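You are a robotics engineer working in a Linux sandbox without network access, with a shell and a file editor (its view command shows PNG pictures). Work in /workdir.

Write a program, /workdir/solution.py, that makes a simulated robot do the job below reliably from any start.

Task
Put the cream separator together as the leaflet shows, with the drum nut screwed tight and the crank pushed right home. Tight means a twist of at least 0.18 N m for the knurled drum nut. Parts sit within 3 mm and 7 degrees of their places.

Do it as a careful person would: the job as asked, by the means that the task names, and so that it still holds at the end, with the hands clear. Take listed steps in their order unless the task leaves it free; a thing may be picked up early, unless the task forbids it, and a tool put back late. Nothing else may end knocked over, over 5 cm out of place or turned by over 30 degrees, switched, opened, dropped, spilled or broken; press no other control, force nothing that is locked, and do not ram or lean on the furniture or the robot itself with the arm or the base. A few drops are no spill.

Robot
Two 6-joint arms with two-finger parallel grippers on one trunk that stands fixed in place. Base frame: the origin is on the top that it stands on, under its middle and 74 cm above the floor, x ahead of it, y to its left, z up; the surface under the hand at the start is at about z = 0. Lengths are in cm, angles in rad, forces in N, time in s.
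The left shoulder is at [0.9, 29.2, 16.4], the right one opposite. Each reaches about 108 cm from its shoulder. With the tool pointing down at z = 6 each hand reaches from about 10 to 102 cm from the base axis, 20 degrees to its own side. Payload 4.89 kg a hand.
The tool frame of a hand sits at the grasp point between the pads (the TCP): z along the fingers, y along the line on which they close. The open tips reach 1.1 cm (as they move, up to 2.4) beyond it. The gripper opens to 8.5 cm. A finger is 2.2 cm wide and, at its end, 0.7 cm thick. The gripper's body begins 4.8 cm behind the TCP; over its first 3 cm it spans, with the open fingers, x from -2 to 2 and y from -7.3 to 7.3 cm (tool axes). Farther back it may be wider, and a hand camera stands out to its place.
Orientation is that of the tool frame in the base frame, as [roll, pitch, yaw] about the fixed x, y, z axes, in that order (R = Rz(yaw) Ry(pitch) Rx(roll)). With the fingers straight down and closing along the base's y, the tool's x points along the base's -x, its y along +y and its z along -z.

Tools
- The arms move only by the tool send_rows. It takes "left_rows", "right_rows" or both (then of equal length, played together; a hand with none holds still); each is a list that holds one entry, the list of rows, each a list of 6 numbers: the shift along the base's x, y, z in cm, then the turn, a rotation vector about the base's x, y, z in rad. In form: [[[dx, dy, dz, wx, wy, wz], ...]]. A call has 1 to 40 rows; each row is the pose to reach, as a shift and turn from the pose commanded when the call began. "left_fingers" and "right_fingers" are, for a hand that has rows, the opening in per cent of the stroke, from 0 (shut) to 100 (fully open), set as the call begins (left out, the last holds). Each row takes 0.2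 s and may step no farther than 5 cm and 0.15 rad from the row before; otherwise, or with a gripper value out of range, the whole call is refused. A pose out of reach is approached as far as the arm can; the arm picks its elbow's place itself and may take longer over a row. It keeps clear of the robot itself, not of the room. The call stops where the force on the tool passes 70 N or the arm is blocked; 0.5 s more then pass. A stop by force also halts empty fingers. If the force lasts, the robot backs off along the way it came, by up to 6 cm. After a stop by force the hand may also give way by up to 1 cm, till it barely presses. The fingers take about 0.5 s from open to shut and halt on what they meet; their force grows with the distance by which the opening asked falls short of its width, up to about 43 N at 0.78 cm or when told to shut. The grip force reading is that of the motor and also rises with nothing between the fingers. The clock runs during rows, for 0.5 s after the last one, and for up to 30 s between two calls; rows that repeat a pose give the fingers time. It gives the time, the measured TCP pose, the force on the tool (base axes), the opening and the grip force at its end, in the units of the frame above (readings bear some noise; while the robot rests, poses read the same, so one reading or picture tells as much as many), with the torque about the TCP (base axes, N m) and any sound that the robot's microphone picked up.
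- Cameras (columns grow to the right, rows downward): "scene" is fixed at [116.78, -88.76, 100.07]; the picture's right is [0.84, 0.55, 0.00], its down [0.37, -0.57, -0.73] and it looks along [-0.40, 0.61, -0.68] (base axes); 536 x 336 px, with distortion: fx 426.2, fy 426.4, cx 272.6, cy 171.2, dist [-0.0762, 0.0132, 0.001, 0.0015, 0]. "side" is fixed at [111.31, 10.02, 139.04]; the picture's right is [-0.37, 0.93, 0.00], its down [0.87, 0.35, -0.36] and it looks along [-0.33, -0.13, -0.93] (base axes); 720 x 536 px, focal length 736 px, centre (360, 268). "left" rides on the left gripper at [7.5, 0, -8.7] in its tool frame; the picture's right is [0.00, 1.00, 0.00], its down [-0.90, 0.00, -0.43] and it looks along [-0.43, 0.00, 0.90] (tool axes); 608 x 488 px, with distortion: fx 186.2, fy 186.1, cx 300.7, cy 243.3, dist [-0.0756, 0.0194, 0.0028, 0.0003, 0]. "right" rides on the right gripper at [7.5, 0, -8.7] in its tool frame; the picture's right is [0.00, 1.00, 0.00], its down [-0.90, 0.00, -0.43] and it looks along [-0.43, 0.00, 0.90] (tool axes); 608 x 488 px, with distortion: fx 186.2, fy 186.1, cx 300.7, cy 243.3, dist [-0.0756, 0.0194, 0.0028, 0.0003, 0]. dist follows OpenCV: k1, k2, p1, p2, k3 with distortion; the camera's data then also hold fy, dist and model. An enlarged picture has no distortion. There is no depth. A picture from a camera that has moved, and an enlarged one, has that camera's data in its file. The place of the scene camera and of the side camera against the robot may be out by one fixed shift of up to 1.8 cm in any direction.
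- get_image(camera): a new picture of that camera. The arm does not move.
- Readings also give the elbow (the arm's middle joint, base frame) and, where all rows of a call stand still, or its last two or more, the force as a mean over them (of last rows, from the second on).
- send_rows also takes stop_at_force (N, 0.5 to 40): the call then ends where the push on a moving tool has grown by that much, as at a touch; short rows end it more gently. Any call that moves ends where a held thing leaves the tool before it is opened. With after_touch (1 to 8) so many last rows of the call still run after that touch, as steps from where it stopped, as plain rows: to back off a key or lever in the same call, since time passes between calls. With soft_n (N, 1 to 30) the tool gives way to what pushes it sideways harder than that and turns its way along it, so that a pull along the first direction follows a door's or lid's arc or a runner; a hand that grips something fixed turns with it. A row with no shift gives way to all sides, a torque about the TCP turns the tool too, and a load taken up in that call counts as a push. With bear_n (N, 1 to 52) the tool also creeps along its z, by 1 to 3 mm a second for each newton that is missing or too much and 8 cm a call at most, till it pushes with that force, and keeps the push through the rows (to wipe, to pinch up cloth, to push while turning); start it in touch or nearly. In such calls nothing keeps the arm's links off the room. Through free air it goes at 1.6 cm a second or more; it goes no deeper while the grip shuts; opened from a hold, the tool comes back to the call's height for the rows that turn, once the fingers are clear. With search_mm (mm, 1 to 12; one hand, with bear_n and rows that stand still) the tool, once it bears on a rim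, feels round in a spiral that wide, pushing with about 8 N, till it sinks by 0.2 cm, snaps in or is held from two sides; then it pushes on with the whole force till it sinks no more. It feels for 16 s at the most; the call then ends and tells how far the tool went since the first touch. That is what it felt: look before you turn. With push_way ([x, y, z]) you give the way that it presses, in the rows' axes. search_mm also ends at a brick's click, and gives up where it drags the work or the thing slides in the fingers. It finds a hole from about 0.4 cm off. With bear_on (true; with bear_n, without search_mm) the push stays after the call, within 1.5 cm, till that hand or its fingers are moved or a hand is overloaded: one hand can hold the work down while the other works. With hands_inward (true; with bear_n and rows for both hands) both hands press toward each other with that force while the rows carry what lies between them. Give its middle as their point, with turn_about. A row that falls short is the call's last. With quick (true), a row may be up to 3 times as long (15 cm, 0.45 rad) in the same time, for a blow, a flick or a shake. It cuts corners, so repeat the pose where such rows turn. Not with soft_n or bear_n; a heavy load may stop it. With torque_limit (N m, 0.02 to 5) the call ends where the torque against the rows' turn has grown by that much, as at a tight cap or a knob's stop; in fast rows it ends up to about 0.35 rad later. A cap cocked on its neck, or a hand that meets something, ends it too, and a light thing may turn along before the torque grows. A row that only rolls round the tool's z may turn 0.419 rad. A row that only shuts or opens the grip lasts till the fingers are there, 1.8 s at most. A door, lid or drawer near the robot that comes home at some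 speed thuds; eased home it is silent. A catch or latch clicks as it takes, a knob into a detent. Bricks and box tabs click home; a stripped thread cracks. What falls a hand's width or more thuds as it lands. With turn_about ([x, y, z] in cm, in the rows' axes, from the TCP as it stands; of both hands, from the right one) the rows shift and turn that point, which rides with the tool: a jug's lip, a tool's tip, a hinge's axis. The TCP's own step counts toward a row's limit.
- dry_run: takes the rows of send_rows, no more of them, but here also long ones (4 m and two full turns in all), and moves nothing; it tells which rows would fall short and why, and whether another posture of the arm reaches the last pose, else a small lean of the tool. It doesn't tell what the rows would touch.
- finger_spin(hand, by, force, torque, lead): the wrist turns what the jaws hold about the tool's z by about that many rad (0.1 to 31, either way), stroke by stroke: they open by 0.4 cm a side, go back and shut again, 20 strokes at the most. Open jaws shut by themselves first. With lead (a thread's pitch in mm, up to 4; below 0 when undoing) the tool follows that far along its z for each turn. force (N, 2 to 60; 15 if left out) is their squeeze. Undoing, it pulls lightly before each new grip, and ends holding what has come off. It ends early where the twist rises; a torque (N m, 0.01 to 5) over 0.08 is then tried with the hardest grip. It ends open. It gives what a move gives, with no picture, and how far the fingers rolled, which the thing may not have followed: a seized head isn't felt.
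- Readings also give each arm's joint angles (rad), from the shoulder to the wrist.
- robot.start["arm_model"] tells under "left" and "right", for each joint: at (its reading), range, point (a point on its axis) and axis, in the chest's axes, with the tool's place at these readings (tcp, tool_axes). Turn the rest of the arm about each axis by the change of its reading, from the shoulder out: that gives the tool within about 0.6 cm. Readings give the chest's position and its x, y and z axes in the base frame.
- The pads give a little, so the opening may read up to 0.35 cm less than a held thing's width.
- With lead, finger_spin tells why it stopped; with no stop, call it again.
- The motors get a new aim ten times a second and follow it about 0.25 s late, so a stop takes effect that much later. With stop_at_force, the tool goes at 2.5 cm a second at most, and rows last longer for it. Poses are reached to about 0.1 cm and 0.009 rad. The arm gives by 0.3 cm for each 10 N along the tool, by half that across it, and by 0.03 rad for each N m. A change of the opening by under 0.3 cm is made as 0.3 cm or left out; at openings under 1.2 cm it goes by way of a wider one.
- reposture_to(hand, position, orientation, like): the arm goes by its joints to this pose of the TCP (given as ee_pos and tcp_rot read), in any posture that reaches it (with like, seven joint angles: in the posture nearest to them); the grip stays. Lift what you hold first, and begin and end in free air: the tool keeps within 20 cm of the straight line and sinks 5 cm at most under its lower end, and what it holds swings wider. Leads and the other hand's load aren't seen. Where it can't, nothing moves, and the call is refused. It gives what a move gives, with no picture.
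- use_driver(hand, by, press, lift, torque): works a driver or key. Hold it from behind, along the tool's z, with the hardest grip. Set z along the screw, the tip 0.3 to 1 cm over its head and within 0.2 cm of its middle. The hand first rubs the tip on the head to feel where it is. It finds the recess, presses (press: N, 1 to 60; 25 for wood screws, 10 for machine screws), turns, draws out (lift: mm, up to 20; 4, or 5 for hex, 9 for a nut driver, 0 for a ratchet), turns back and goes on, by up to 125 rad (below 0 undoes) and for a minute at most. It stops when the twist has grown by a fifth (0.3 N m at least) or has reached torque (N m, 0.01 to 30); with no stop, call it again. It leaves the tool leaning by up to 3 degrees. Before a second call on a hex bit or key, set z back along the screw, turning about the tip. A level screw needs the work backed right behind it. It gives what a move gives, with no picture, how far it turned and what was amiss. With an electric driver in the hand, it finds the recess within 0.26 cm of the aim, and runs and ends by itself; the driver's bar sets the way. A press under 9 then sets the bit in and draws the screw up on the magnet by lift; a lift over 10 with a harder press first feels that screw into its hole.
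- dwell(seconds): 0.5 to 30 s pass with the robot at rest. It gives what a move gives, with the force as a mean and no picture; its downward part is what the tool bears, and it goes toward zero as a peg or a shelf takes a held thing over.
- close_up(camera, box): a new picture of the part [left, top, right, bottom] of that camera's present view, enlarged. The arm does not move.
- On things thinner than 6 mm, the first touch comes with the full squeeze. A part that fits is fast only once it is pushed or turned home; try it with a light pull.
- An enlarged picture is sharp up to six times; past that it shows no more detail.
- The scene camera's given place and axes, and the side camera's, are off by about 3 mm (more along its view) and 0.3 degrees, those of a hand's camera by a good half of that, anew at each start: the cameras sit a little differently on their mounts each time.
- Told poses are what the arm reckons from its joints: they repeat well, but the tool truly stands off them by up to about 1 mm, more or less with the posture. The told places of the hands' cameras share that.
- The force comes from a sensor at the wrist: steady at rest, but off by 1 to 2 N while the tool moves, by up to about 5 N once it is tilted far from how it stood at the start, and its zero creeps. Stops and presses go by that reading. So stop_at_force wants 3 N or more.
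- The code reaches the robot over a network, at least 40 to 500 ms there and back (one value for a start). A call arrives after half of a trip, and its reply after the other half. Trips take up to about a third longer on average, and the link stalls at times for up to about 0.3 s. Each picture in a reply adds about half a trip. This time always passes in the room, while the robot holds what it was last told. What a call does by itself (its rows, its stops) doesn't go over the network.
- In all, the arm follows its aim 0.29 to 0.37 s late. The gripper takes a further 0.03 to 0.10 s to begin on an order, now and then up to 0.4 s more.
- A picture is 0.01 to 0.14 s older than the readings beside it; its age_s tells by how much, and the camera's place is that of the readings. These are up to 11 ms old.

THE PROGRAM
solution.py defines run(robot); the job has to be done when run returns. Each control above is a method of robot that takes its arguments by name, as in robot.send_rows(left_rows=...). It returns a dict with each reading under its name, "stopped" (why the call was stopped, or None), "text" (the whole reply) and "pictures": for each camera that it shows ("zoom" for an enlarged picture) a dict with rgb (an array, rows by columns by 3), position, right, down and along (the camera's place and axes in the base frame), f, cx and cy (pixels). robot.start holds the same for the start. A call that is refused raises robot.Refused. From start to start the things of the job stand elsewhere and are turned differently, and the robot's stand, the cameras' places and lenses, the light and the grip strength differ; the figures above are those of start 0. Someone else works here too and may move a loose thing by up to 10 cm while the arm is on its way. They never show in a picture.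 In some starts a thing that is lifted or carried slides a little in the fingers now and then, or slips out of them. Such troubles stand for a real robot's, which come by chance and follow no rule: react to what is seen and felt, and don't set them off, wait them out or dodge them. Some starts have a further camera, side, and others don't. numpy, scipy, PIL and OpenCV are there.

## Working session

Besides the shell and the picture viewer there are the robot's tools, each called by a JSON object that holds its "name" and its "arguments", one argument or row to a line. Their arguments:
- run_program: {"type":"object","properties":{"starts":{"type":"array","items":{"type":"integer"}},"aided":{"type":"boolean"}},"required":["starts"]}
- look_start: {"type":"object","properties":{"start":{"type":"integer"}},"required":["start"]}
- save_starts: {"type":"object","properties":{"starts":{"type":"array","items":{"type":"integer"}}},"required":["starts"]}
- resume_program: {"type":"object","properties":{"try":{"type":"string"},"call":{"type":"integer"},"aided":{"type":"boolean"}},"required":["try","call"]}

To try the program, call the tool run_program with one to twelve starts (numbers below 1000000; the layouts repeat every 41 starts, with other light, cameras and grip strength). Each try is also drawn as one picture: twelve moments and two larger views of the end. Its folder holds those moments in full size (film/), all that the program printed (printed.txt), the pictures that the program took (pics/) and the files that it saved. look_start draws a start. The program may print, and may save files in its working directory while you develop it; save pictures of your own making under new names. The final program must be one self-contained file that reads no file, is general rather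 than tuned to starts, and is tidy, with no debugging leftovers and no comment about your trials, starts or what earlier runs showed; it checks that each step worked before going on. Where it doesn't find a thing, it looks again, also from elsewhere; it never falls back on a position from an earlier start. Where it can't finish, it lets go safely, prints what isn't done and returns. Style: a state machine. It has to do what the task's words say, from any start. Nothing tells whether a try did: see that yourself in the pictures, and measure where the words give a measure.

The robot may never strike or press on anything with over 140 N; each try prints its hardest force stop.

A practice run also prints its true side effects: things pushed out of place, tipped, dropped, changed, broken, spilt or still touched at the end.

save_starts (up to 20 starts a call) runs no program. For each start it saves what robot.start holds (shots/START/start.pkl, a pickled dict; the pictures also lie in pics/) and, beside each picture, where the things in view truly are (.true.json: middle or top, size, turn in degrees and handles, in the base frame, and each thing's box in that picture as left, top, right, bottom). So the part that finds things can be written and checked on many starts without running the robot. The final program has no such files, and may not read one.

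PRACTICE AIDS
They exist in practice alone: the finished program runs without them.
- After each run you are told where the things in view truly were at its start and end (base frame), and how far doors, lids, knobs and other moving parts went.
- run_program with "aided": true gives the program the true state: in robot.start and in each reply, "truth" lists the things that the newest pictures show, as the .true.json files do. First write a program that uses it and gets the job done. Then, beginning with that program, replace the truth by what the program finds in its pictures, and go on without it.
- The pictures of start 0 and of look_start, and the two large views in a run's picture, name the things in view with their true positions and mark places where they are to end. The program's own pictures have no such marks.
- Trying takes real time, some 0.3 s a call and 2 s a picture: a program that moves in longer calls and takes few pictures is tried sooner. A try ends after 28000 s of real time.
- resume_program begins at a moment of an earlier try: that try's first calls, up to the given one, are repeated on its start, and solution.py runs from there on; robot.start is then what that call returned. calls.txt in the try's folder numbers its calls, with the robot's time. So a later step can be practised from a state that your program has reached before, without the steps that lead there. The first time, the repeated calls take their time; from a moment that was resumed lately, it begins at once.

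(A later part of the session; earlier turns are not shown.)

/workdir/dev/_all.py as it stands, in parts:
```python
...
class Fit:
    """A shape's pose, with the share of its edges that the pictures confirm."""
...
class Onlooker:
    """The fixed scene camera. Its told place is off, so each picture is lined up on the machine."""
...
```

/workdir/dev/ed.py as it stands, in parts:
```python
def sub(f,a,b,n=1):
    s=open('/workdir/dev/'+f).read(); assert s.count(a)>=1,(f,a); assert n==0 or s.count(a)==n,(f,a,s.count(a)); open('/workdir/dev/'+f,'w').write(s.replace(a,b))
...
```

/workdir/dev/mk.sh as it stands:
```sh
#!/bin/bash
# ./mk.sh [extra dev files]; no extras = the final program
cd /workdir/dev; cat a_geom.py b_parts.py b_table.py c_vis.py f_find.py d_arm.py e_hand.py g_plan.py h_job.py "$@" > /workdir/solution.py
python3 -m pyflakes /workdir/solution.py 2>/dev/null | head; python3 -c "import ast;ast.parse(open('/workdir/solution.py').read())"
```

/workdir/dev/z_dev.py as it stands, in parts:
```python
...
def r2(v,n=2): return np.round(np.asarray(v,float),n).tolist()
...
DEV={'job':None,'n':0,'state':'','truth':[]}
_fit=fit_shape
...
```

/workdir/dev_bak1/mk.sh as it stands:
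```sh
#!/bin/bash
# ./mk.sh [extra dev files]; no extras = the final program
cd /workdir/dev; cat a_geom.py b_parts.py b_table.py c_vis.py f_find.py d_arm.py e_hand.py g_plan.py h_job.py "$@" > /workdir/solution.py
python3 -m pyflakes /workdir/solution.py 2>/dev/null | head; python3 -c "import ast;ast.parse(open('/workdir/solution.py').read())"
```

```bash
cd /workdir/dev; cat h_job.py
```

```text
# --------------------------------------------------------------- the job

State = enum.Enum("State", "SURVEY CHOOSE SEARCH APPROACH TIP GRIP SET_DOWN CARRY AIM INSERT TIGHTEN RELEASE "
                           "PUSH_HOME CHECK INSPECT FINISH END")

SIDES = {"left": 1, "right": -1}
AREAS = {"left": np.array([(16, -3), (82, 58)]), "right": np.array([(16, -60), (82, 3)])}
SEEN = 0.33  # the share of a part's edges that a close look must confirm
TRIES = 12  # for each step
TIGHT = 0.3  # N m
THREAD = 1.5  # mm a turn
WIDE = (0.4, 0.2, 0.1, 0.05, 0.025)  # blurs for a fit from a rough guess
FIXTURE_ROUNDS = ((False, 0.25), (True, 0.2))
TIPPED = 0.15  # rad, of the seal on its pedestal


def raised(ring):
    """The level pose that a seal takes as its highest point is pinched, once it is tipped on its pedestal."""
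    if ring.tilt < TIPPED:
        return upright(ring.p + 0.75 * Z)
    high = level(heading(-ring.axis))
    return upright(ring.p + 2.82 * (unit(high - ring.axis * (high @ ring.axis)) - high), heading(high))


class Job:
    """The state machine. Each state is a method that gives the next state."""

    def __init__(self, robot):
        self.link = Link(robot)
        self.hands = [Hand(self.link, side) for side in ("right", "left")]
        self.hand, self.onlooker = self.hands[0], Onlooker(self.link)
        self.fixtures, self.loose = [], []
        self.machine = None  # the stand with what has been put on it
        self.bench = None  # points (x, y) that are known to be on the bench
        self.done = 0  # steps of the leaflet
        self.tries, self.searches, self.misses, self.shunned = 0, 0, 0, []
        self.target, self.plan = None, None

    def run(self):
        state = State.SURVEY
        while state is not State.END:
            try:
                state = getattr(self, state.name.lower())()
            except self.link.robot.Refused as refusal:
                print("The robot refused a call:", refusal)
                state = State.END if state is State.FINISH else State.FINISH

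    # ---- helpers

    @property
    def step(self):
        return STEPS[self.done]

    @property
    def way(self):
        """The direction from which the present part comes to its place."""
        return self.machine.pose.R @ self.step.way

    def space(self, hand=None, without=None):
        """The room round a hand, with one thing left out."""
        hand = hand or self.hand
        things = [thing for thing in [*self.fixtures, self.machine, *self.loose] if thing not in (None, without)]
        other = self.hands[hand is self.hands[0]]
        return Space(hand, other.arm, other.joints if hand is self.hand else other.arm.solve(self.parking(other)), things)

    def travel(self, goal, opening=None, joints=None):
        """Takes the working hand to a pose by a clear way. Tells whether it got there."""
        hand = self.hand
        legs = plan_route(self.space(), goal, opening or 0.0, joints)
        if legs is None:
            return False
        hand.move(*legs, step=3.0 if hand.held else 4.5, opening=opening)
        return np.linalg.norm(hand.pose.p - goal.p) < 1 and np.linalg.norm(rotvec_of(goal.R @ hand.pose.R.T)) < 0.1

    def parking(self, hand):
        return pointing_down((30, 29 * SIDES[hand.side], 52))

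    def use(self, hand):
        """Parks the working hand, if it is another, and works with this one from now on."""
        if hand is not self.hand:
            self.travel(self.parking(self.hand))
            self.hand = hand

    def overlook(self, shift=(0, 0)):
        """Pictures of the working hand's half of the bench, from two places."""
        hand, side, sights = self.hand, SIDES[self.hand.side], []
        for x, y, middle in ((57, 32, 30), (53, 9, 13)):
            places = [pointing_down((x + shift[0] - back, (y + shift[1] - back) * side, 42)) for back in (0, 3, 6, 9)]
            postures = [self.space().posture(place, []) or (None, np.inf) for place in places]
            if self.travel(places[np.argmin([max(cost, 0.3) for _, cost in postures])], 8.5):
                sights.append([hand.look([[x + a, middle * side + y + b, 0] for a in (-15.5, 15.5) for b in (-18, 18)], 0)
                               for x in (33.5, 64) for y in (-17.5, 17.5)])
        return sights

    def find_leaflet(self, shift=(0, 0)):
        """Looks down on the leaflet's easel, which stands close to both upper arms."""
        if self.travel(pointing_down((33 + shift[0], 8 + shift[1], 52)), 8.5):
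            view = TopView([self.hand.look([(x, y, 0) for x in (0, 45) for y in (-32, 48)], 0)])
            return find([leaflet], [([view], np.array([(18, -20), (48, 30)]))], (), FIXTURE_ROUNDS)
        return []

    def onlook(self, point, *others):
        """What the scene camera shows round a point near the machine. others are shapes and poses that may hide it."""
        return self.onlooker.look(point, self.machine, [blind for hand in self.hands for blind in hand.blinds], others)

    def calibrate_camera(self):
        """Looks at the bare stand from all round to learn how the working hand's camera sits."""
        views = []
        for height, yaw in ((27, -2), (15, -2), (15, 0), (27, 0), (27, 2), (15, 2)):
            if self.travel(pointing_down(self.machine.pose.p + Z * height, yaw), 8.5):
                views.append(self.hand.look(self.machine.points, 0.5))
        self.machine.pose, self.hand.correction = calibrate(STAND, self.machine.pose, views)

    def missing(self):
        """The parts that are still to be put on and whose places aren't known."""
        wanted = [step.part for step in STEPS[self.done:]]
        for thing in self.loose:
            if thing.part in wanted:
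                wanted.remove(thing.part)
        return wanted

    def retry(self, why):
        """Begins the step anew with empty fingers."""
        print(f"{self.step.part.name}: {why}")
        self.hand.held = None
        self.tries += 1
        return State.CHOOSE if self.tries < TRIES else State.FINISH

    def holds(self):
        """Whether the fingers still stand as wide as the part."""
        return abs(self.hand.opening - self.plan.grip.width) < 0.3

    def lost(self):
        print(f"{self.step.part.name}: it has left the fingers")
        self.hand.held = None
        self.hand.move(self.hand.pose.shifted(Z * 3), step=1.5)
        return State.INSPECT

    def handling(self, thing):
        """A search for the ways to bring this thing to its place; the working hand's space comes first in it."""
        spaces = [self.space(hand, thing) for hand in sorted(self.hands, key=lambda hand: hand is not self.hand)]
        return Handling(spaces, self.step, self.machine.pose, free_spots(spaces[0], thing, self.bench))

    def best_grasp(self, thing, hands=1):
        """The best way to take a thing with the working hand, or with either of two; its cost is that of the whole way."""
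        search, grips = self.handling(thing), thing.part.grips
        if self.on_pedestal(thing):
            thing, grips = Thing(seal, raised(thing.pose)), RAISED_WALL if thing.pose.tilt > TIPPED else grips
        for rank, space in enumerate(search.spaces[:hands]):
            search.take(space, thing, grips, 0.5 * rank, shunned=self.shunned)
        plan = search.solve()
        if plan:
            plan.cost = search.cost
        return plan

    def best_set_down(self):
        """Where to put the held thing down so that the next grasp gets further."""
        search = self.handling(Thing(self.step.part, self.hand.load))
        search.put(search.spaces[0], self.plan.grip, self.hand.hold)
        return search.solve() or search.aside

    def on_pedestal(self, thing):
        return thing.part is seal and any(fixture.part is pedestal and np.linalg.norm(thing.middle - fixture.middle) < 1.6
                                          for fixture in self.fixtures)

    def measure(self, thing):
        """Looks closely at a thing under the hand and notes its pose. Tells whether it is there."""
        hand, space = self.hand, self.space(without=thing)
        others = [(other.shape, other.pose) for other in [*self.fixtures, self.machine, *self.loose]
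                  if other is not thing and other.part is not leaflet
                  and np.linalg.norm(other.middle - thing.middle) < other.shape.radius + thing.shape.radius + 4]
        views, spin = [hand.look(thing.points, 1.2)], 0.1 * bool(thing.part.period)
        fit = fit_shape(thing.shape, thing.pose, views, (0.5, 0.5, 0.1, 0.1, 0.1, spin), others, WIDE, thing.pose.R)
        if fit.support < SEEN * 0.7:
            return False
        levels = [*space.floor(fit.pose(thing.shape.hull)), 1.7 if thing.part in (seal, disc, brass_cone) else 0.0]
        rest = min(levels, key=lambda height: abs(height - fit.pose.p[2]))
        if fit.pose.tilt < 0.2 and abs(rest - fit.pose.p[2]) < 0.4:
            flat = Pose(fit.pose.p + views[0].rays(views[0].project(fit.pose.p)) * (rest - fit.pose.p[2])
                        / views[0].rays(views[0].project(fit.pose.p))[2], swing(fit.pose.axis, Z) @ fit.pose.R)
            level_fit = fit_shape(thing.shape, flat, views, (0.2, 0.2, 0.02, 0, 0, spin), others)
            if level_fit.support > max(fit.support - 0.07, SEEN):
                thing.pose = level_fit.pose
                return True
        for yaw in (1.2, -1.2, 0.6, -0.6):
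            aside = hand.pose.turned(turn(Z * yaw), thing.middle)
            joints = hand.arm.solve(aside, hand.joints)
            if joints is not None and self.travel(aside, joints=joints):
                views.append(hand.look(fit.pose(thing.shape.hull), 1.0))
                break
        fit = fit_shape(thing.shape, fit.pose, views, (0.4, 0.4, 0.4, 0.1, 0.1, spin), others, WIDE, fit.pose.R)
        thing.pose = fit.pose
        return fit.support > SEEN

    def stand_off(self, plan, thing, distance):
        """Takes the open hand to where its finger tips are this far short of the thing."""
        out = plan.grip.way_out(plan.tool)
        inside = (thing.points @ out).max() - (plan.tool(gripper(plan.grip.open).hull) @ out).min()
        return self.travel(plan.tool.shifted(out * (min(inside, 3.5) + distance)), plan.grip.open, plan.joints)

    def reach_for(self, plan, thing):
        """Brings the open fingers round a thing. Tells whether they got there."""
        hand, out = self.hand, plan.grip.way_out(plan.tool)
        if not self.stand_off(plan, thing, 1.0):
            return False
        hand.creep(plan.tool, out)
        if np.linalg.norm(hand.pose.p - plan.tool.p) < 0.2:
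            return True
        hand.move(hand.pose.shifted(out * 3), step=1.5)
        return False

    def let_go(self, distance):
        """Opens the fingers and draws them off."""
        hand, grip = self.hand, self.plan.grip
        hand.fingers(grip.open)
        hand.held = None
        hand.move(hand.pose.shifted(grip.way_out(hand.pose) * distance), step=2.0)

    # ---- states

    def survey(self):
        """Finds the stand, learns both cameras' places on it, and finds all other things."""
        right, left = self.hands
        self.use(left)
        for shift in ((0, 0), (-6, -5), (5, 6)):
            self.fixtures, sights = self.fixtures or self.find_leaflet(shift), {}
            for hand in (left, right):
                self.use(hand)
                sights[hand] = self.overlook(shift)
            middle = [TopView(views[-1]) for views in sights.values() if views]
            found = find([stand], [(middle, np.array([(30, -20), (75, 32)]))], self.fixtures)
            if found:
                break
        else:
            return State.FINISH
        self.machine, halves = found[0], {}
        for hand in (left, right):
            self.use(hand)
            self.calibrate_camera()
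            for view in itertools.chain(*sights[hand]):
                view.camera = view.camera @ hand.correction
            halves[hand] = [TopView(views) for views in sights[hand]]
        for part, hand, area, rounds in ((mat, left, [(35, 15), (70, 55)], FIXTURE_ROUNDS),
                                         (tray, right, [(25, -50), (55, -10)], FIXTURE_ROUNDS),
                                         (tub, left, [(10, 40), (50, 80)], [(False, 0.1)])):
            self.fixtures += find([part], [(halves[hand], np.array(area))], self.fixtures, rounds)
        self.fixtures += [Thing(pedestal, thing.pose) for thing in self.fixtures if thing.part is tray]
        self.loose = find(self.missing(), [(halves[hand], AREAS[hand.side]) for hand in self.hands], [*self.fixtures, self.machine])
        flats = [thing for thing in self.fixtures if thing.part in (tray, mat)]
        self.bench = np.vstack([thing.pose(thing.shape.hull) for thing in [*flats, self.machine]])[:, :2]
        return State.CHOOSE

    def choose(self):
        """Picks the thing, the hand and the grasp for the present step."""
        things = [thing for thing in self.loose if thing.part is self.step.part]
        if not things:
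            return State.SEARCH
        options = []
        for thing in sorted(things, key=lambda thing: thing.pose.tilt + 0.01 * np.linalg.norm(thing.middle - self.machine.middle)):
            plan = self.best_grasp(thing, hands=2)
            options += [(thing, plan)] if plan else []
            if plan and plan.cost < 2:
                break
        if not options:
            self.loose.remove(things[0])
            return self.retry("no way to take it")
        self.target, self.plan = min(options, key=lambda option: option[1].cost)
        self.use(self.plan.hand)
        return State.APPROACH

    def search(self):
        """Looks over the bench again, each time from other places, for what is gone or has been moved."""
        shift = ((0, 0), (-7, -6), (6, 5), (7, -7), (-6, 6))[self.searches % 5]
        self.searches += 1
        for hand in sorted(self.hands, key=lambda hand: hand is not self.hand):
            self.use(hand)
            views, area = [TopView(views) for views in self.overlook(shift)], AREAS[hand.side]
            for thing in list(self.loose):
                fit = fit_shape(thing.shape, thing.pose, views, (0.1, 0.1, 0.1, 0.03, 0.03, 0.03),
                                [(self.machine.shape, self.machine.pose)], (0.15, 0.07))
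                if fit.count > 60 and fit.support < 0.6 * thing.support:
                    self.loose.remove(thing)
            self.loose += find(self.missing(), [(views, area)], [*self.fixtures, self.machine, *self.loose])
            if any(thing.part is self.step.part for thing in self.loose):
                return State.CHOOSE
        return self.retry("not found")

    def approach(self):
        """Goes over the thing, looks whether and just how it lies there, and plans the grasp anew."""
        thing, plan = self.target, self.plan
        if not self.stand_off(plan, thing, 3.5):
            self.shunned.append(plan.tool)
            return self.retry("no way to it")
        if not self.measure(thing):
            self.loose.remove(thing)
            return self.retry("it isn't where it was")
        self.plan = self.best_grasp(thing)
        if self.on_pedestal(thing) and (self.plan is None or thing.pose.tilt < TIPPED):
            return State.TIP
        return State.GRIP if self.plan else self.retry("no way to take it")

    def tip(self):
        """Presses the seal's rim off its pedestal, so that the far side rises and a finger fits inside it."""
        hand, ring = self.hand, self.target
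        ring.pose = upright(np.r_[ring.pose.p[:2], LEVELS[2]])
        pinch = self.best_grasp(ring)
        if pinch is None:
            return self.retry("no way to take it")
        high = pinch.tool(Z * tip_reach(0.5) + X * 1.1 * np.sign(-pinch.tool.R[2, 0])) - ring.pose.p
        ring.pose = upright(ring.pose.p, heading(-high))
        space, out = self.space(without=ring), ring.pose.R[:, 0]
        presses = filter(None, (plan_grasp(space, ring, tool, grip) for _, tool, grip in grasps(ring, ON_RIM)))
        press = min(presses, key=lambda plan: plan.cost, default=None)
        if press is None or not self.reach_for(press, ring):
            self.shunned.append(pinch.tool)
            return self.retry("no way to tip it")
        hand.play([press.tool.shifted((0.4 * out - 0.9 * Z) * share) for share in np.arange(1, 9) / 8], stop_at_force=4.0)
        hand.move(hand.pose.shifted(Z * 3), step=1.5)
        ring.pose = ring.pose.shifted(0.2 * out).turned(turn(np.cross(Z, out) * 0.28))
        self.plan, self.tries = pinch, self.tries + 1
        return State.APPROACH if self.tries < TRIES else State.FINISH

    def grip(self):
        """Takes the thing and lifts it clear."""
        hand, thing, plan = self.hand, self.target, self.plan
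        self.loose.remove(thing)
        reached = self.reach_for(plan, thing)
        if reached:
            hand.fingers(plan.grip.ask)
        if not reached or not self.holds():
            if reached:
                self.let_go(4)
            self.loose.append(thing)
            self.shunned.append(plan.tool)
            return self.retry("the fingers missed it")
        hand.held, hand.hold = thing, hand.pose.inv() @ plan.tool @ plan.hold
        hand.move(hand.pose.shifted(Z * 2.5), step=1.0)
        return State.CARRY if self.holds() else self.lost()

    def carry(self):
        """Brings the part before its place, if it can go there as it is held."""
        hand, step = self.hand, self.step
        plan = plan_seating(self.space(), self.plan.grip, hand.hold, step, self.machine.pose, hand.joints)
        if plan is None:
            return State.SET_DOWN
        self.plan = plan
        arrived = self.travel(plan.tool.shifted(self.way * (step.travel - step.drop + 0.5)), joints=plan.joints)
        if not self.holds():
            return self.lost()
        return State.AIM if arrived else State.SET_DOWN

    def set_down(self):
        """Puts the part on a free spot, to take it anew."""
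        hand, thing = self.hand, self.hand.held
        plan = self.best_set_down()
        if plan is None or not self.travel(plan.tool.shifted(Z * 2), joints=plan.joints):
            return State.FINISH if self.holds() else self.lost()
        aimed = plan.tool @ hand.hold
        if not self.holds() or not self.see_load():
            return self.lost()
        hand.creep((aimed @ hand.hold.inv()).shifted(-Z * 0.4), Z, force=3.0)
        thing.pose = hand.load
        self.let_go(5)
        self.loose.append(thing)
        return self.retry("put down to be taken anew")

    def see_load(self, views=()):
        """Looks how the held thing sits in the fingers. Tells whether it shows there."""
        hand, thing, others = self.hand, self.hand.held, [(self.machine.shape, self.machine.pose)]
        views, best = [hand.look(hand.load(thing.shape.hull), 0.9), *views], Fit(hand.load)
        tool, pads = hand.pose, hand.pose(Z * (tip_reach(hand.opening) - 0.5))
        for shift, angle in [(0, 0), (0.6, 0), (0, 0.2), (0, -0.2), (1.2, 0), (0.6, 0.4), (0.6, -0.4)]:
            start = hand.load.shifted(-Z * shift).turned(turn(tool.R[:, 1] * angle), pads)
            fit = fit_shape(thing.shape, start, views, (0.3, 0.1, 0.2, 0.04, 0.1, 0.06), others, frame=tool.R)
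            best = fit if fit.support > best.support + 0.03 else best
            if best.support > SEEN * 1.5:
                break
        hand.hold = tool.inv() @ best.pose
        return best.support > SEEN * 0.8

    def aim(self):
        """Looks at the part and the machine, and sets the part right before its place."""
        hand, step, machine = self.hand, self.step, self.machine
        top = machine.points[np.linalg.norm(machine.points - hand.load.p, axis=1) < 16]
        fit = fit_shape(machine.shape, machine.pose, [hand.look(top, 0.5)], (0.25, 0.25, 0.03, 0, 0, 0.01),
                        [(hand.held.shape, hand.load)])
        if fit.support > SEEN * 0.7:
            machine.pose = fit.pose
        if not self.see_load(self.onlook(hand.load.p - 2 * self.way, (hand.held.shape, hand.load))):
            return State.SET_DOWN
        seat = machine.pose @ step.seat.shifted(step.way * step.drop)
        spin = heading(seat.R.T @ hand.load.R[:, 0])
        spin -= wrap(spin, step.part.period) if step.part.period else 0.0
        goal = seat @ Pose(R=turn(Z * spin)) @ hand.hold.inv()
        if np.linalg.norm(rotvec_of(goal.R @ self.plan.tool.R.T)) > 0.15:
            return State.CARRY
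        self.plan.tool = goal
        return State.INSERT

    def short(self):
        """How far the held part is from where it is to be let go."""
        return float((self.hand.load.p - (self.plan.tool @ self.hand.hold).p) @ self.way)

    def insert(self):
        """Lowers the part by feel, and presses it home."""
        hand, step, way = self.hand, self.step, self.way
        goal = self.plan.tool.shifted(-way * 0.25)
        hand.creep(goal, way, [step.mouth - step.drop + 0.25])
        if step.part is drum and 0.3 < self.short() < 1.2:
            self.turn_onto_spindle()
        elif self.short() > 0.3 and self.holds():
            hand.bear(-way, 8, search_mm=3)
            if self.short() > 0.3:
                hand.creep(goal.shifted(hand.pose.p - goal.p - way * ((hand.pose.p - goal.p) @ way)), way, force=6.0)
        if not self.holds():
            return self.lost()
        if self.short() > 0.3:
            hand.move(hand.pose.shifted(way * (step.travel - step.drop - self.short())), step=1.5)
            self.misses += 1
            print(f"{step.part.name}: it doesn't go on")
            return State.AIM if self.misses % 3 else State.SET_DOWN
        if step.press:
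            hand.bear(-way, step.press)
        return State.TIGHTEN if step.part is nut else State.RELEASE

    def turn_onto_spindle(self):
        """Turns the drum bottom under a light push till its square socket drops onto the spindle."""
        hand = self.hand
        for _ in range(6):
            start = hand.pose
            hand.play([start.turned(turn(-Z * 0.04 * (i + 1))) for i in range(8)], bear_n=5, torque_limit=0.1)
            if self.short() < 0.65 or not self.holds():
                break
        hand.move(hand.pose.turned(turn(Z * 0.05)))
        hand.bear(-Z, 8)

    def tighten(self):
        """Starts the nut on its thread, then spins it down till it is tight."""
        hand, start = self.hand, self.hand.pose
        hand.play([start.turned(turn(-Z * 0.14 * (i + 1))) for i in range(27)], bear_n=5, torque_limit=0.15)
        for _ in range(5):
            reply = self.link.call("finger_spin", hand=hand.side, by=14, force=25, torque=TIGHT, lead=THREAD)
            if "torque asked" in reply["text"]:
                break
        hand.held = None
        hand.move(hand.pose.shifted(Z * 3), step=2.0)
        return State.CHECK

    def release(self):
        self.let_go(5)
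        return State.PUSH_HOME if self.step.part is crank else State.CHECK

    def push_home(self):
        """Pushes the crank onto its shaft with the shut fingers."""
        hand, way = self.hand, self.way
        hub = (self.machine.pose @ self.step.seat)(X * 2.4)
        space, options = self.space(), []
        for lean, flip in itertools.product((0.0, 0.4, 0.8), (1, -1)):
            along, across = unit(-Z - way * np.tan(lean)), flip * np.cross(Z, way)
            R = np.c_[np.cross(across, along), across, along]
            corner = np.array([-1.1 * np.sign(R[:, 0] @ way), 0, tip_reach(0) - 0.4 * (lean == 0)])
            tool = Pose(hub - R @ corner, R)
            posture = space.posture(tool, [way * 4])
            if posture and space.gripper_room(tool, 0.0) > 0.5:
                options.append(Plan(posture[1] + abs(lean - 0.4), hand, tool, posture[0]))
        plan = min(options, key=lambda option: option.cost, default=None)
        self.loose.append(Thing(crank, self.machine.pose @ self.step.seat.shifted(X * self.step.drop)))
        arrived = plan and self.travel(plan.tool.shifted(way * (self.step.drop + 1.2)), 0.0, plan.joints)
        self.loose.pop()
        if arrived:
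            hand.creep(plan.tool.shifted(-way * 0.5), way, [1.5], force=5.0)
            for force in (10, 20, 30, 40, 50):
                hand.bear(-way, force)
            hand.move(hand.pose.shifted(way * 2), step=1.5)
        return State.CHECK

    def sits(self, views):
        """Whether the pictures show the part in its place, rather than what it would hide there."""
        step, machine = self.step, self.machine
        free = np.r_[0.08 + 0.15 * step.way, 0.02, 0.02, 0.03 * bool(step.part.period)]
        seat = machine.pose @ step.seat
        fit = fit_shape(step.part.shape, seat, views, free, [(machine.shape, machine.pose)], frame=machine.pose.R)
        bare, covered = (fit_shape(machine.shape, machine.pose, views, np.zeros(6), others, (0.06,))
                         for others in ([], [(step.part.shape, fit.pose)]))
        hidden = (bare.support * bare.count - covered.support * covered.count) / max(bare.count - covered.count, 30)
        return (fit.support > max(SEEN * 0.8, hidden) and np.linalg.norm(fit.pose.p - seat.p) < 0.28
                and np.linalg.norm(rotvec_of(fit.pose.R @ seat.R.T)) < 0.1)

    def next_step(self):
        self.machine.shape = self.machine.shape.joined(self.step.part.shape, self.step.seat)
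        self.done, self.tries, self.misses, self.shunned = self.done + 1, 0, 0, []
        return State.CHOOSE if self.done < len(STEPS) else State.FINISH

    def check(self):
        """Looks whether the part that was just let go sits in its place."""
        shape, seat = self.step.part.shape, self.machine.pose @ self.step.seat
        views = [self.hand.look(seat(shape.hull), 1.2), *self.onlook(seat.p, (shape, seat))]
        return self.next_step() if self.sits(views) else State.INSPECT

    def inspect(self):
        """Looks from several sides whether the part is on the machine, in its place or out of it."""
        step, machine, views = self.step, self.machine, []
        seat = machine.pose @ step.seat
        outline = np.vstack([seat.shifted(self.way * out)(step.part.shape.hull) for out in (0, step.travel)])
        over = np.r_[seat.p[:2], max(machine.top, outline[:, 2].max()) + 4]
        for yaw in (0, 1.6, -1.6):
            if self.travel(pointing_down(over, yaw), 8.5):
                views.append(self.hand.look(outline, 1.5))
        views += self.onlook(seat.p, (step.part.shape, seat))
        if self.sits(views):
            return self.next_step()
        others = [(machine.shape, machine.pose)]
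        fits = [fit_shape(step.part.shape, seat.shifted(self.way * out), views, (0.3, 0.3, 0.3, 0.1, 0.1, 0.05), others)
                for out in np.arange(0.3, step.travel, 0.6)]
        fit = max(fits, key=lambda fit: fit.support * ((fit.pose.p - seat.p) @ self.way > -0.2))
        if fit.support > SEEN * 1.2 and (fit.pose.p - seat.p) @ self.way > -0.2:
            self.loose.append(Thing(step.part, fit.pose, fit.support))
        return self.retry("it doesn't sit in its place")

    def finish(self):
        """Lets go of what is held, takes the hands away and tells what isn't done."""
        hand = self.hand
        if hand.held:
            lowest = hand.load(hand.held.shape.hull)[:, 2].min()
            hand.creep(hand.pose.shifted(-Z * lowest), Z, force=3.0)
            self.let_go(6)
        self.travel(self.parking(hand))
        left = [step.part.name for step in STEPS[self.done:]]
        print("Not put on: " + ", ".join(left) if left else "The separator is put together.")
        return State.END


def run(robot):
    Job(robot).run()
```

```bash
cd /workdir/dev; cat z_dev.py y_skip.py y_k.py t_plan.py t_seat.py lg.sh ed.py ut.py; ls /workdir /workdir/runs 2>/dev/null | head -60
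```

```text
# ---- development logging (not part of the final program)
import time, pickle
def r2(v,n=2): return np.round(np.asarray(v,float),n).tolist()
def ps(P): return '%s y%.0f t%.1f'%(r2(P.p),np.degrees(P.yaw),np.degrees(P.tilt))
NAMES={'stand':'separator stand','seal':'drum seal','distributor':'milk distributor','hood':'drum hood','float':'milk float','stopper':'milk stopper','crank':'separator crank'}
SHAPES={id(p.shape):p.name for p in PARTS+FIXTURES+[stand]}
DEV={'job':None,'n':0,'state':'','truth':[]}
_fit=fit_shape
def fit_shape(shape,pose,views,free,others=(),*a,**k):
    f=_fit(shape,pose,views,free,others,*a,**k)
    if not isinstance(views[0],TopView):
        name=SHAPES.get(id(shape),'machine'); m=f.pose(shape.middle)
        T=sorted([t for t in DEV['truth'] if t['name']==NAMES.get(name,name)],key=lambda t:np.linalg.norm(m-t['centre']))
        print('      fit %s s%.2f n%d d%s -> %s'%(name,f.support,f.count,r2(f.pose.p-pose.p),ps(f.pose)),('err %s t%s'%(r2(m-T[0]['centre']),T[0]['tilt']) if T else ''),'#%d'%DEV['n'])
        v=views[-1]; im=v.rgb[:,:,::-1].copy(); pts,_=seen_edges(shape,f.pose,v,others)
        for u,w in v.project(f.pose(pts)):
            if abs(u)<5000 and abs(w)<5000: cv2.circle(im,(int(u*16),int(w*16)),14,(0,255,0),-1,cv2.LINE_AA,4)
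        cv2.imwrite('o%03d_%s_%s.jpg'%(DEV['n'],DEV['state'],name.replace(' ','_')),im,[1,80]); DEV['n']+=1
    return f
_call=Link.call
def call(self,control,**a):
    r=_call(self,control,**a); DEV['calls']=DEV.get('calls',0)+1
    if r.get('truth'): DEV['truth']=r['truth']
    job=DEV['job']; h=job.hand
    opts={k:(r2(v) if not isinstance(v,str) else v) for k,v in a.items() if not k.endswith('_rows') and k not in('hand','push_way')}
    notes=[l[:230] for l in r['text'].split('\n') if not l.startswith(('clock','left_','right_','chest','stops so far','Nothing in')) and 'joints allow' not in l and 'changed by as much as was asked' not in l and l.strip()]
    if control!='close_up' and (notes or r['stopped'] or set(opts)-{'left_fingers','right_fingers'} or opts):
        print('    c%d %s %s -> %s w%.2f F%s T%s'%(DEV['calls'],control.replace('send_rows',''),str(opts).replace("'",''),r2(h.pose.p),h.opening,r2(h.force,1),r2(h.reading('torque'))),('load '+ps(h.load)) if h.held else '',' | '.join(notes))
    return r
Link.call=call
def logged(name):
    f=getattr(Job,name)
    def g(self):
        DEV['job']=self; DEV['state']=name; t=time.process_time()
        print('%s %s %s t=%.0f c%d'%(name.upper(),STEPS[self.done].part.name if self.done<len(STEPS) else '',self.hand.side,self.link.last['clock'],DEV.get('calls',0)),flush=True)
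        s=f(self)
        if name=='survey' and self.machine:
            for h in self.hands: print('   calib',h.side,r2(h.correction.p),r2(np.degrees(rotvec_of(h.correction.R))))
            print('   '+'; '.join('%s %s %.2f'%(t.part.name,ps(t.pose),t.support) for t in [self.machine]+self.fixtures+self.loose),'missing',[p.name for p in self.missing()])
            pickle.dump([(t.part.name,t.pose.p,t.pose.R,t.support) for t in [self.machine]+self.fixtures+self.loose],open('found.pkl','wb'))
        if name=='search': print('   '+'; '.join('%s %s %.2f'%(t.part.name,ps(t.pose),t.support) for t in self.loose if t.part is self.step.part),'missing',[p.name for p in self.missing()])
        if name in('choose','approach','carry') and self.plan: print('      plan',self.hand.side,'cost %.2f lean %.0f'%(self.plan.cost,np.degrees(lean_of(self.plan.tool))),r2(self.plan.tool.p),'j',r2(self.plan.joints,1),'cpu %.1f'%(time.process_time()-t))
        return s
    setattr(Job,name,g)
for s_ in State:
    if s_ is not State.END: logged(s_.name.lower())

_survey=Job.survey
def survey(self):
    s=_survey(self); self.done=SKIP; return s
Job.survey=survey
SKIP=13
# offline planning test on surveyed layouts
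import os; os.environ['OMP_NUM_THREADS']='1'; os.environ['OPENBLAS_NUM_THREADS']='1'
import sys; sys.path.insert(0,'/workdir/dev')
from ut import *
globals().update(G:=lib('a_geom.py','b_parts.py','b_table.py','c_vis.py','f_find.py','d_arm.py','e_hand.py','g_plan.py','h_job.py'))
import pickle,time
from multiprocessing import Pool
class Fake:
    class Refused(Exception): pass
    def __init__(s,n): s.start=pickle.load(open(f'/workdir/shots/{n%41}/start.pkl','rb'))
def put(h,P,j=None):
    j=h.arm.solve(P,j); L=h.link.last=dict(h.link.last)
    L[h.side+'_ee_pos']=P.p; L[h.side+'_tcp_rot']=Rotation.from_matrix(P.R).as_euler('xyz'); L[h.side+'_joint angles']=np.insert(j,2,0)
def make(n,f=None):
    J=Job(Fake(n)); PB={p.name:p for p in PARTS+FIXTURES+[stand]}
    th=[Thing(PB[nm],Pose(p,R),s) for nm,p,R,s in pickle.load(open(f or f'/workdir/surveys/{n}_found.pkl','rb'))]
    J.fixtures=[t for t in th if t.part in FIXTURES]; J.machine=[t for t in th if t.part is stand][0]; J.loose=[t for t in th if t.part in PARTS]
    for t in J.fixtures+[J.machine]: t.pose.p[2]=0
    if not f: J.fixtures+=[Thing(pedestal,t.pose) for t in J.fixtures if t.part is tray]
    J.bench=np.vstack([t.pose(t.shape.hull)[:,:2] for t in th if t.part in (tray,mat,stand)])
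    for h in J.hands: put(h,J.parking(h))
    if not f:
        P={t.part:t for t in J.fixtures}; P[mat].pose.p[0]=P[tray].pose.p[0]+12.5; J.fixtures.append(Thing(tub,P[mat].pose.shifted([-24,23,0])))
        if n in (7,13): P[leaflet].pose.p[1]={7:6.9,13:8.4}[n]
    sp=J.space()
    for t in J.loose:
        lv=min((0,.8,1.7),key=lambda z:abs(z-t.pose.p[2]))
        if t.pose.tilt<.07: t.pose=Pose([*t.pose.p[:2],lv],swing(t.pose.axis,Z)@t.pose.R)
        else: t.pose=t.pose.shifted(-Z*sp.headroom(t.points))
    def travel(goal,opening=None,joints=None):
        legs=plan_route(J.space(),goal,opening or 0.,joints)
        if legs is None: J.log.append('NOROUTE'); 
        put(J.hand,goal,joints); return True
    J.travel=travel; J.log=[]
    return J
def job(n):
    J=make(n); out=[]; T0=time.time()
    for s in STEPS[:int(os.environ.get('K',0))]:
        J.machine.shape=J.machine.shape.joined(s.part.shape,s.seat); J.loose.remove([t for t in J.loose if t.part is s.part][0]); J.done+=1
    while J.done<len(STEPS):
        t0=time.time(); J.log=[]; st=J.choose(); name=J.step.part.name[:7]
        if st is State.APPROACH:
            h,p,t=J.hand,J.plan,J.target; J.stand_off(p,t,3.5); J.loose.remove(t)
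            h.held,h.hold=t,p.hold; put(h,p.tool.shifted(Z*2.5),p.joints); h.link.last[h.side+'_gripper_width']=p.grip.width
            st=J.carry(); q=J.plan
            s='%s:%s%.1f/%.0f'%(name,h.side[0],p.cost,np.degrees(lean_of(p.tool)))+('>%.0f'%np.degrees(lean_of(q.tool)) if st is State.AIM else '>DOWN')
            if st is State.SET_DOWN:
                sp=J.space(); t.pose=h.load; q=J.best_set_down()
                if q:
                    J.travel(q.tool.shifted(Z*2),joints=q.joints); t.pose=q.tool@h.hold; s+='%.0f/t%.0f@%d,%d'%(np.degrees(lean_of(q.tool)),np.degrees(t.pose.tilt),*t.middle[:2])
                    if t.part.period==0: t.pose=Pose([*t.pose.p[:2],J.space().floor(t.pose.p[None])[0]],swing(t.pose.axis,Z)@t.pose.R)
                    else: t.pose=t.pose.shifted(-Z*.15)
                    J.loose.append(t); J.tries+=1
                    if J.tries<4: h.held=None; out.append(s+''.join(J.log)); continue
            h.held=None
        else: s=name+':NONE'
        if time.time()-t0>3: s+='(%.0fs)'%(time.time()-t0)
        if J.log or 'NONE' in s or 'DOWN' in s or '(' in s or (name!='seal' and (p.cost>1.5 or lean_of(p.tool)>.5)) or J.tries: out.append(s+''.join(J.log))
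        J.machine.shape=J.machine.shape.joined(J.step.part.shape,J.step.seat); J.done+=1; J.tries=0
    print(n,'%.0fs'%(time.time()-T0),' '.join(out),flush=True)
if __name__=='__main__':
    ns=[int(a) for a in sys.argv[1:]] or [0,3,7,12,13,20,21,25,28,31,34,38]
    Pool(2).map(job,ns,1)
from t_plan import *
def full(n):
    J=make(n)
    for s in STEPS[:-1]:
        J.machine.shape=J.machine.shape.joined(s.part.shape,s.seat); J.loose.remove([t for t in J.loose if t.part is s.part][0]); J.done+=1
    return J
if __name__=='__main__':
  for n in map(int,sys.argv[1:]):
    J=full(n); t=J.loose[0]; H=J.handling(t); print(n,np.round(J.machine.pose.p),round(np.degrees(J.machine.pose.yaw)),[(np.round(s[:2]).tolist(),round(c,1)) for s,c in H.spots],'outlooks',np.round(H.outlooks,1))
    for gi,g in enumerate(crank.grips):
        o=[]
        for c,local in g.holds:
            hold=local.inv(); tool=J.machine.pose@STEPS[-1].seat@local
            for sp in H.spaces:
                s=H.seating(sp,g,hold)
                if s<99: o.append((sp.hand.side[0],round(np.degrees(lean_of(tool)))*int(np.sign(-local.axis[0]-local.axis[1]+1e-6)),round(s,1)))
        d={}
        for h,l,s in o: d[h,l]=min(d.get((h,l),99),s)
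        print('  ',gi,' '.join('%s%d:%.1f'%(h,l,s) for (h,l),s in sorted(d.items())))
#!/bin/bash
# lg.sh RUN [from-regex] [n]: compact log
f=/workdir/runs/$1/printed.txt
awk -v re="${2:-^SURVEY}" '$0~re{p=1} p' $f | grep -v -E "fingers: 100.0\} .*w8.[45].* T\[[^]]*\] *$|^RELEASE|^GRIP" | sed -E 's/ T\[[^]]*\]//; s/(left|right)_fingers/f/; s/stop_at_force/saf/; s/; the commanded pose is now.*//; s/, /,/g; s/^ +/ /' | cut -c1-${W:-190} | head -${3:-60}
def sub(f,a,b,n=1):
    s=open('/workdir/dev/'+f).read(); assert s.count(a)>=1,(f,a); assert n==0 or s.count(a)==n,(f,a,s.count(a)); open('/workdir/dev/'+f,'w').write(s.replace(a,b))
def between(f,a,b,new):
    s=open('/workdir/dev/'+f).read(); i=s.index(a); j=s.index(b,i+1); open('/workdir/dev/'+f,'w').write(s[:i]+new+s[j:])
import json,glob,cv2,numpy as np,sys,os
def load(path):
    d=json.load(open(path.replace('.png','.json')))
    for k in ('position','right','down','along','dist'):
        if k in d: d[k]=np.array(d[k],float)
    d['rgb']=cv2.imread(path)[:,:,::-1].copy(); return d
def montage(ims,cols,size=None):
    if size: ims=[cv2.resize(i,size,interpolation=cv2.INTER_AREA) for i in ims]
    H=max(i.shape[0] for i in ims); W=max(i.shape[1] for i in ims)
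    rows=(len(ims)+cols-1)//cols
    o=np.zeros((rows*H,cols*W,3),np.uint8)
    for k,i in enumerate(ims):
        if i.ndim==2: i=cv2.cvtColor(i,cv2.COLOR_GRAY2BGR)
        o[k//cols*H:k//cols*H+i.shape[0],k%cols*W:k%cols*W+i.shape[1]]=i
    return o
if __name__=='__main__':
    out=sys.argv[1]; cols=int(sys.argv[2]); sc=float(sys.argv[3]); ims=[]
    for f in sys.argv[4:]:
        i=cv2.imread(f); i=cv2.resize(i,None,fx=sc,fy=sc,interpolation=cv2.INTER_AREA if sc<1 else cv2.INTER_CUBIC)
        cv2.putText(i,os.path.basename(f)[:-4],(3,14),0,0.45,(0,255,255),1); ims.append(i)
    cv2.imwrite(out,montage(ims,cols))
def ray(p,u,v):
    d=p['along']+p['right']*(u-p['cx'])/p['f']+p['down']*(v-p['cy'])/p['f']; return d/np.linalg.norm(d)
def tri(*a):
    A=np.zeros((3,3)); b=np.zeros(3)
    for p,u,v in a:
        d=ray(p,u,v); M=np.eye(3)-np.outer(d,d); A+=M; b+=M@p['position']
    return np.linalg.solve(A,b)
def onz(p,u,v,z):
    d=ray(p,u,v); return p['position']+d*(z-p['position'][2])/d[2]
def lib(*files):
    ns={}
    exec(compile('\n'.join(open('/workdir/dev/'+f).read() for f in files),'/workdir/dev/_all.py','exec'),ns)
    open('/workdir/dev/_all.py','w').write('\n'.join(open('/workdir/dev/'+f).read() for f in files))
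    return ns
def overlay(view,items,others=(),up=1,col=(0,255,0),step=None):
    im=cv2.resize(view.rgb[:,:,::-1],None,fx=up,fy=up,interpolation=cv2.INTER_CUBIC)
    for shape,pose in items:
        pts,_=shape.edges(pose,view.eye,step or max(6/view.scale(pose(shape.middle)),0.12),[o for o in others if o[0] is not shape])
        for u,v in view.project(pose(pts)):
            if abs(u)<5000 and abs(v)<5000: cv2.circle(im,(int(((u+.5)*up-.5)*16),int(((v+.5)*up-.5)*16)),16,col,-1,cv2.LINE_AA,4)
    return im
/workdir:
dev
dev_bak1
pics
runs
shots
solution.py
start0
surveys

/workdir/runs:
003_start0
004_start0
005_start0
006_start0
007_start0
008_start0
009_start0
009_start13
009_start23
010_start0
011_start13
012_start0
013_start0
014_start0
015_start0
016_start0
017_start0
018_start0
019_start0
020_start0
021_start0
022_start0
022_start20
023_start12
023_start13
023_start21
023_start25
023_start28
023_start3
023_start31
023_start34
023_start38
023_start7
024_start0
025_start0
026_start0
026_start3
027_start0
028_start0
028_start12
029_start12
029_start31
```

View /workdir/start0/pics/000_side.png

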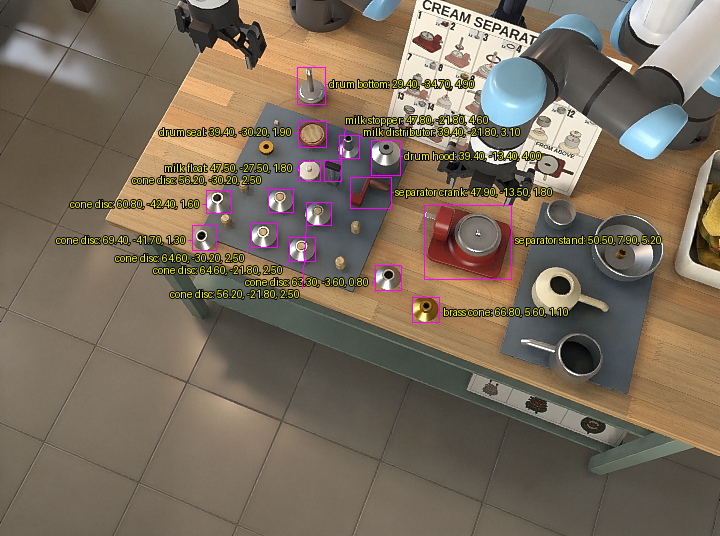

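```bash
cd /workdir/dev; python3 - <<'E'
from ed import *
sub('z_dev.py',"    if not isinstance(views[0],TopView):","    if not isinstance(views[0],TopView) and not DEV.get('quiet'):")
s=open('z_dev.py').read()
s+='''
_onlook=Onlooker.look
def onlook(self,point,machine,blinds,others=()):
    DEV['quiet']=True; t=time.process_time()
    v=_onlook(self,point,machine,blinds,others); DEV['quiet']=False
    s=_fit(machine.shape,machine.pose,v,np.zeros(6),others,(0.04,)) if v else Fit(None)
    print('      onlook',len(v),None if self.error is None else r2(self.error),'s%.2f n%d cpu%.1f'%(s.support,s.count,time.process_time()-t))
    return v
Onlooker.look=onlook
'''
open('z_dev.py','w').write(s)
E
./mk.sh z_dev.py; ls ../pics
```

```text
leaflet0.png
m.png
m1.png
m2.png
m_side0.png
m_side1.png
ov0.png
ov1.png
ov2.png
ov3.png
ov4.png
```

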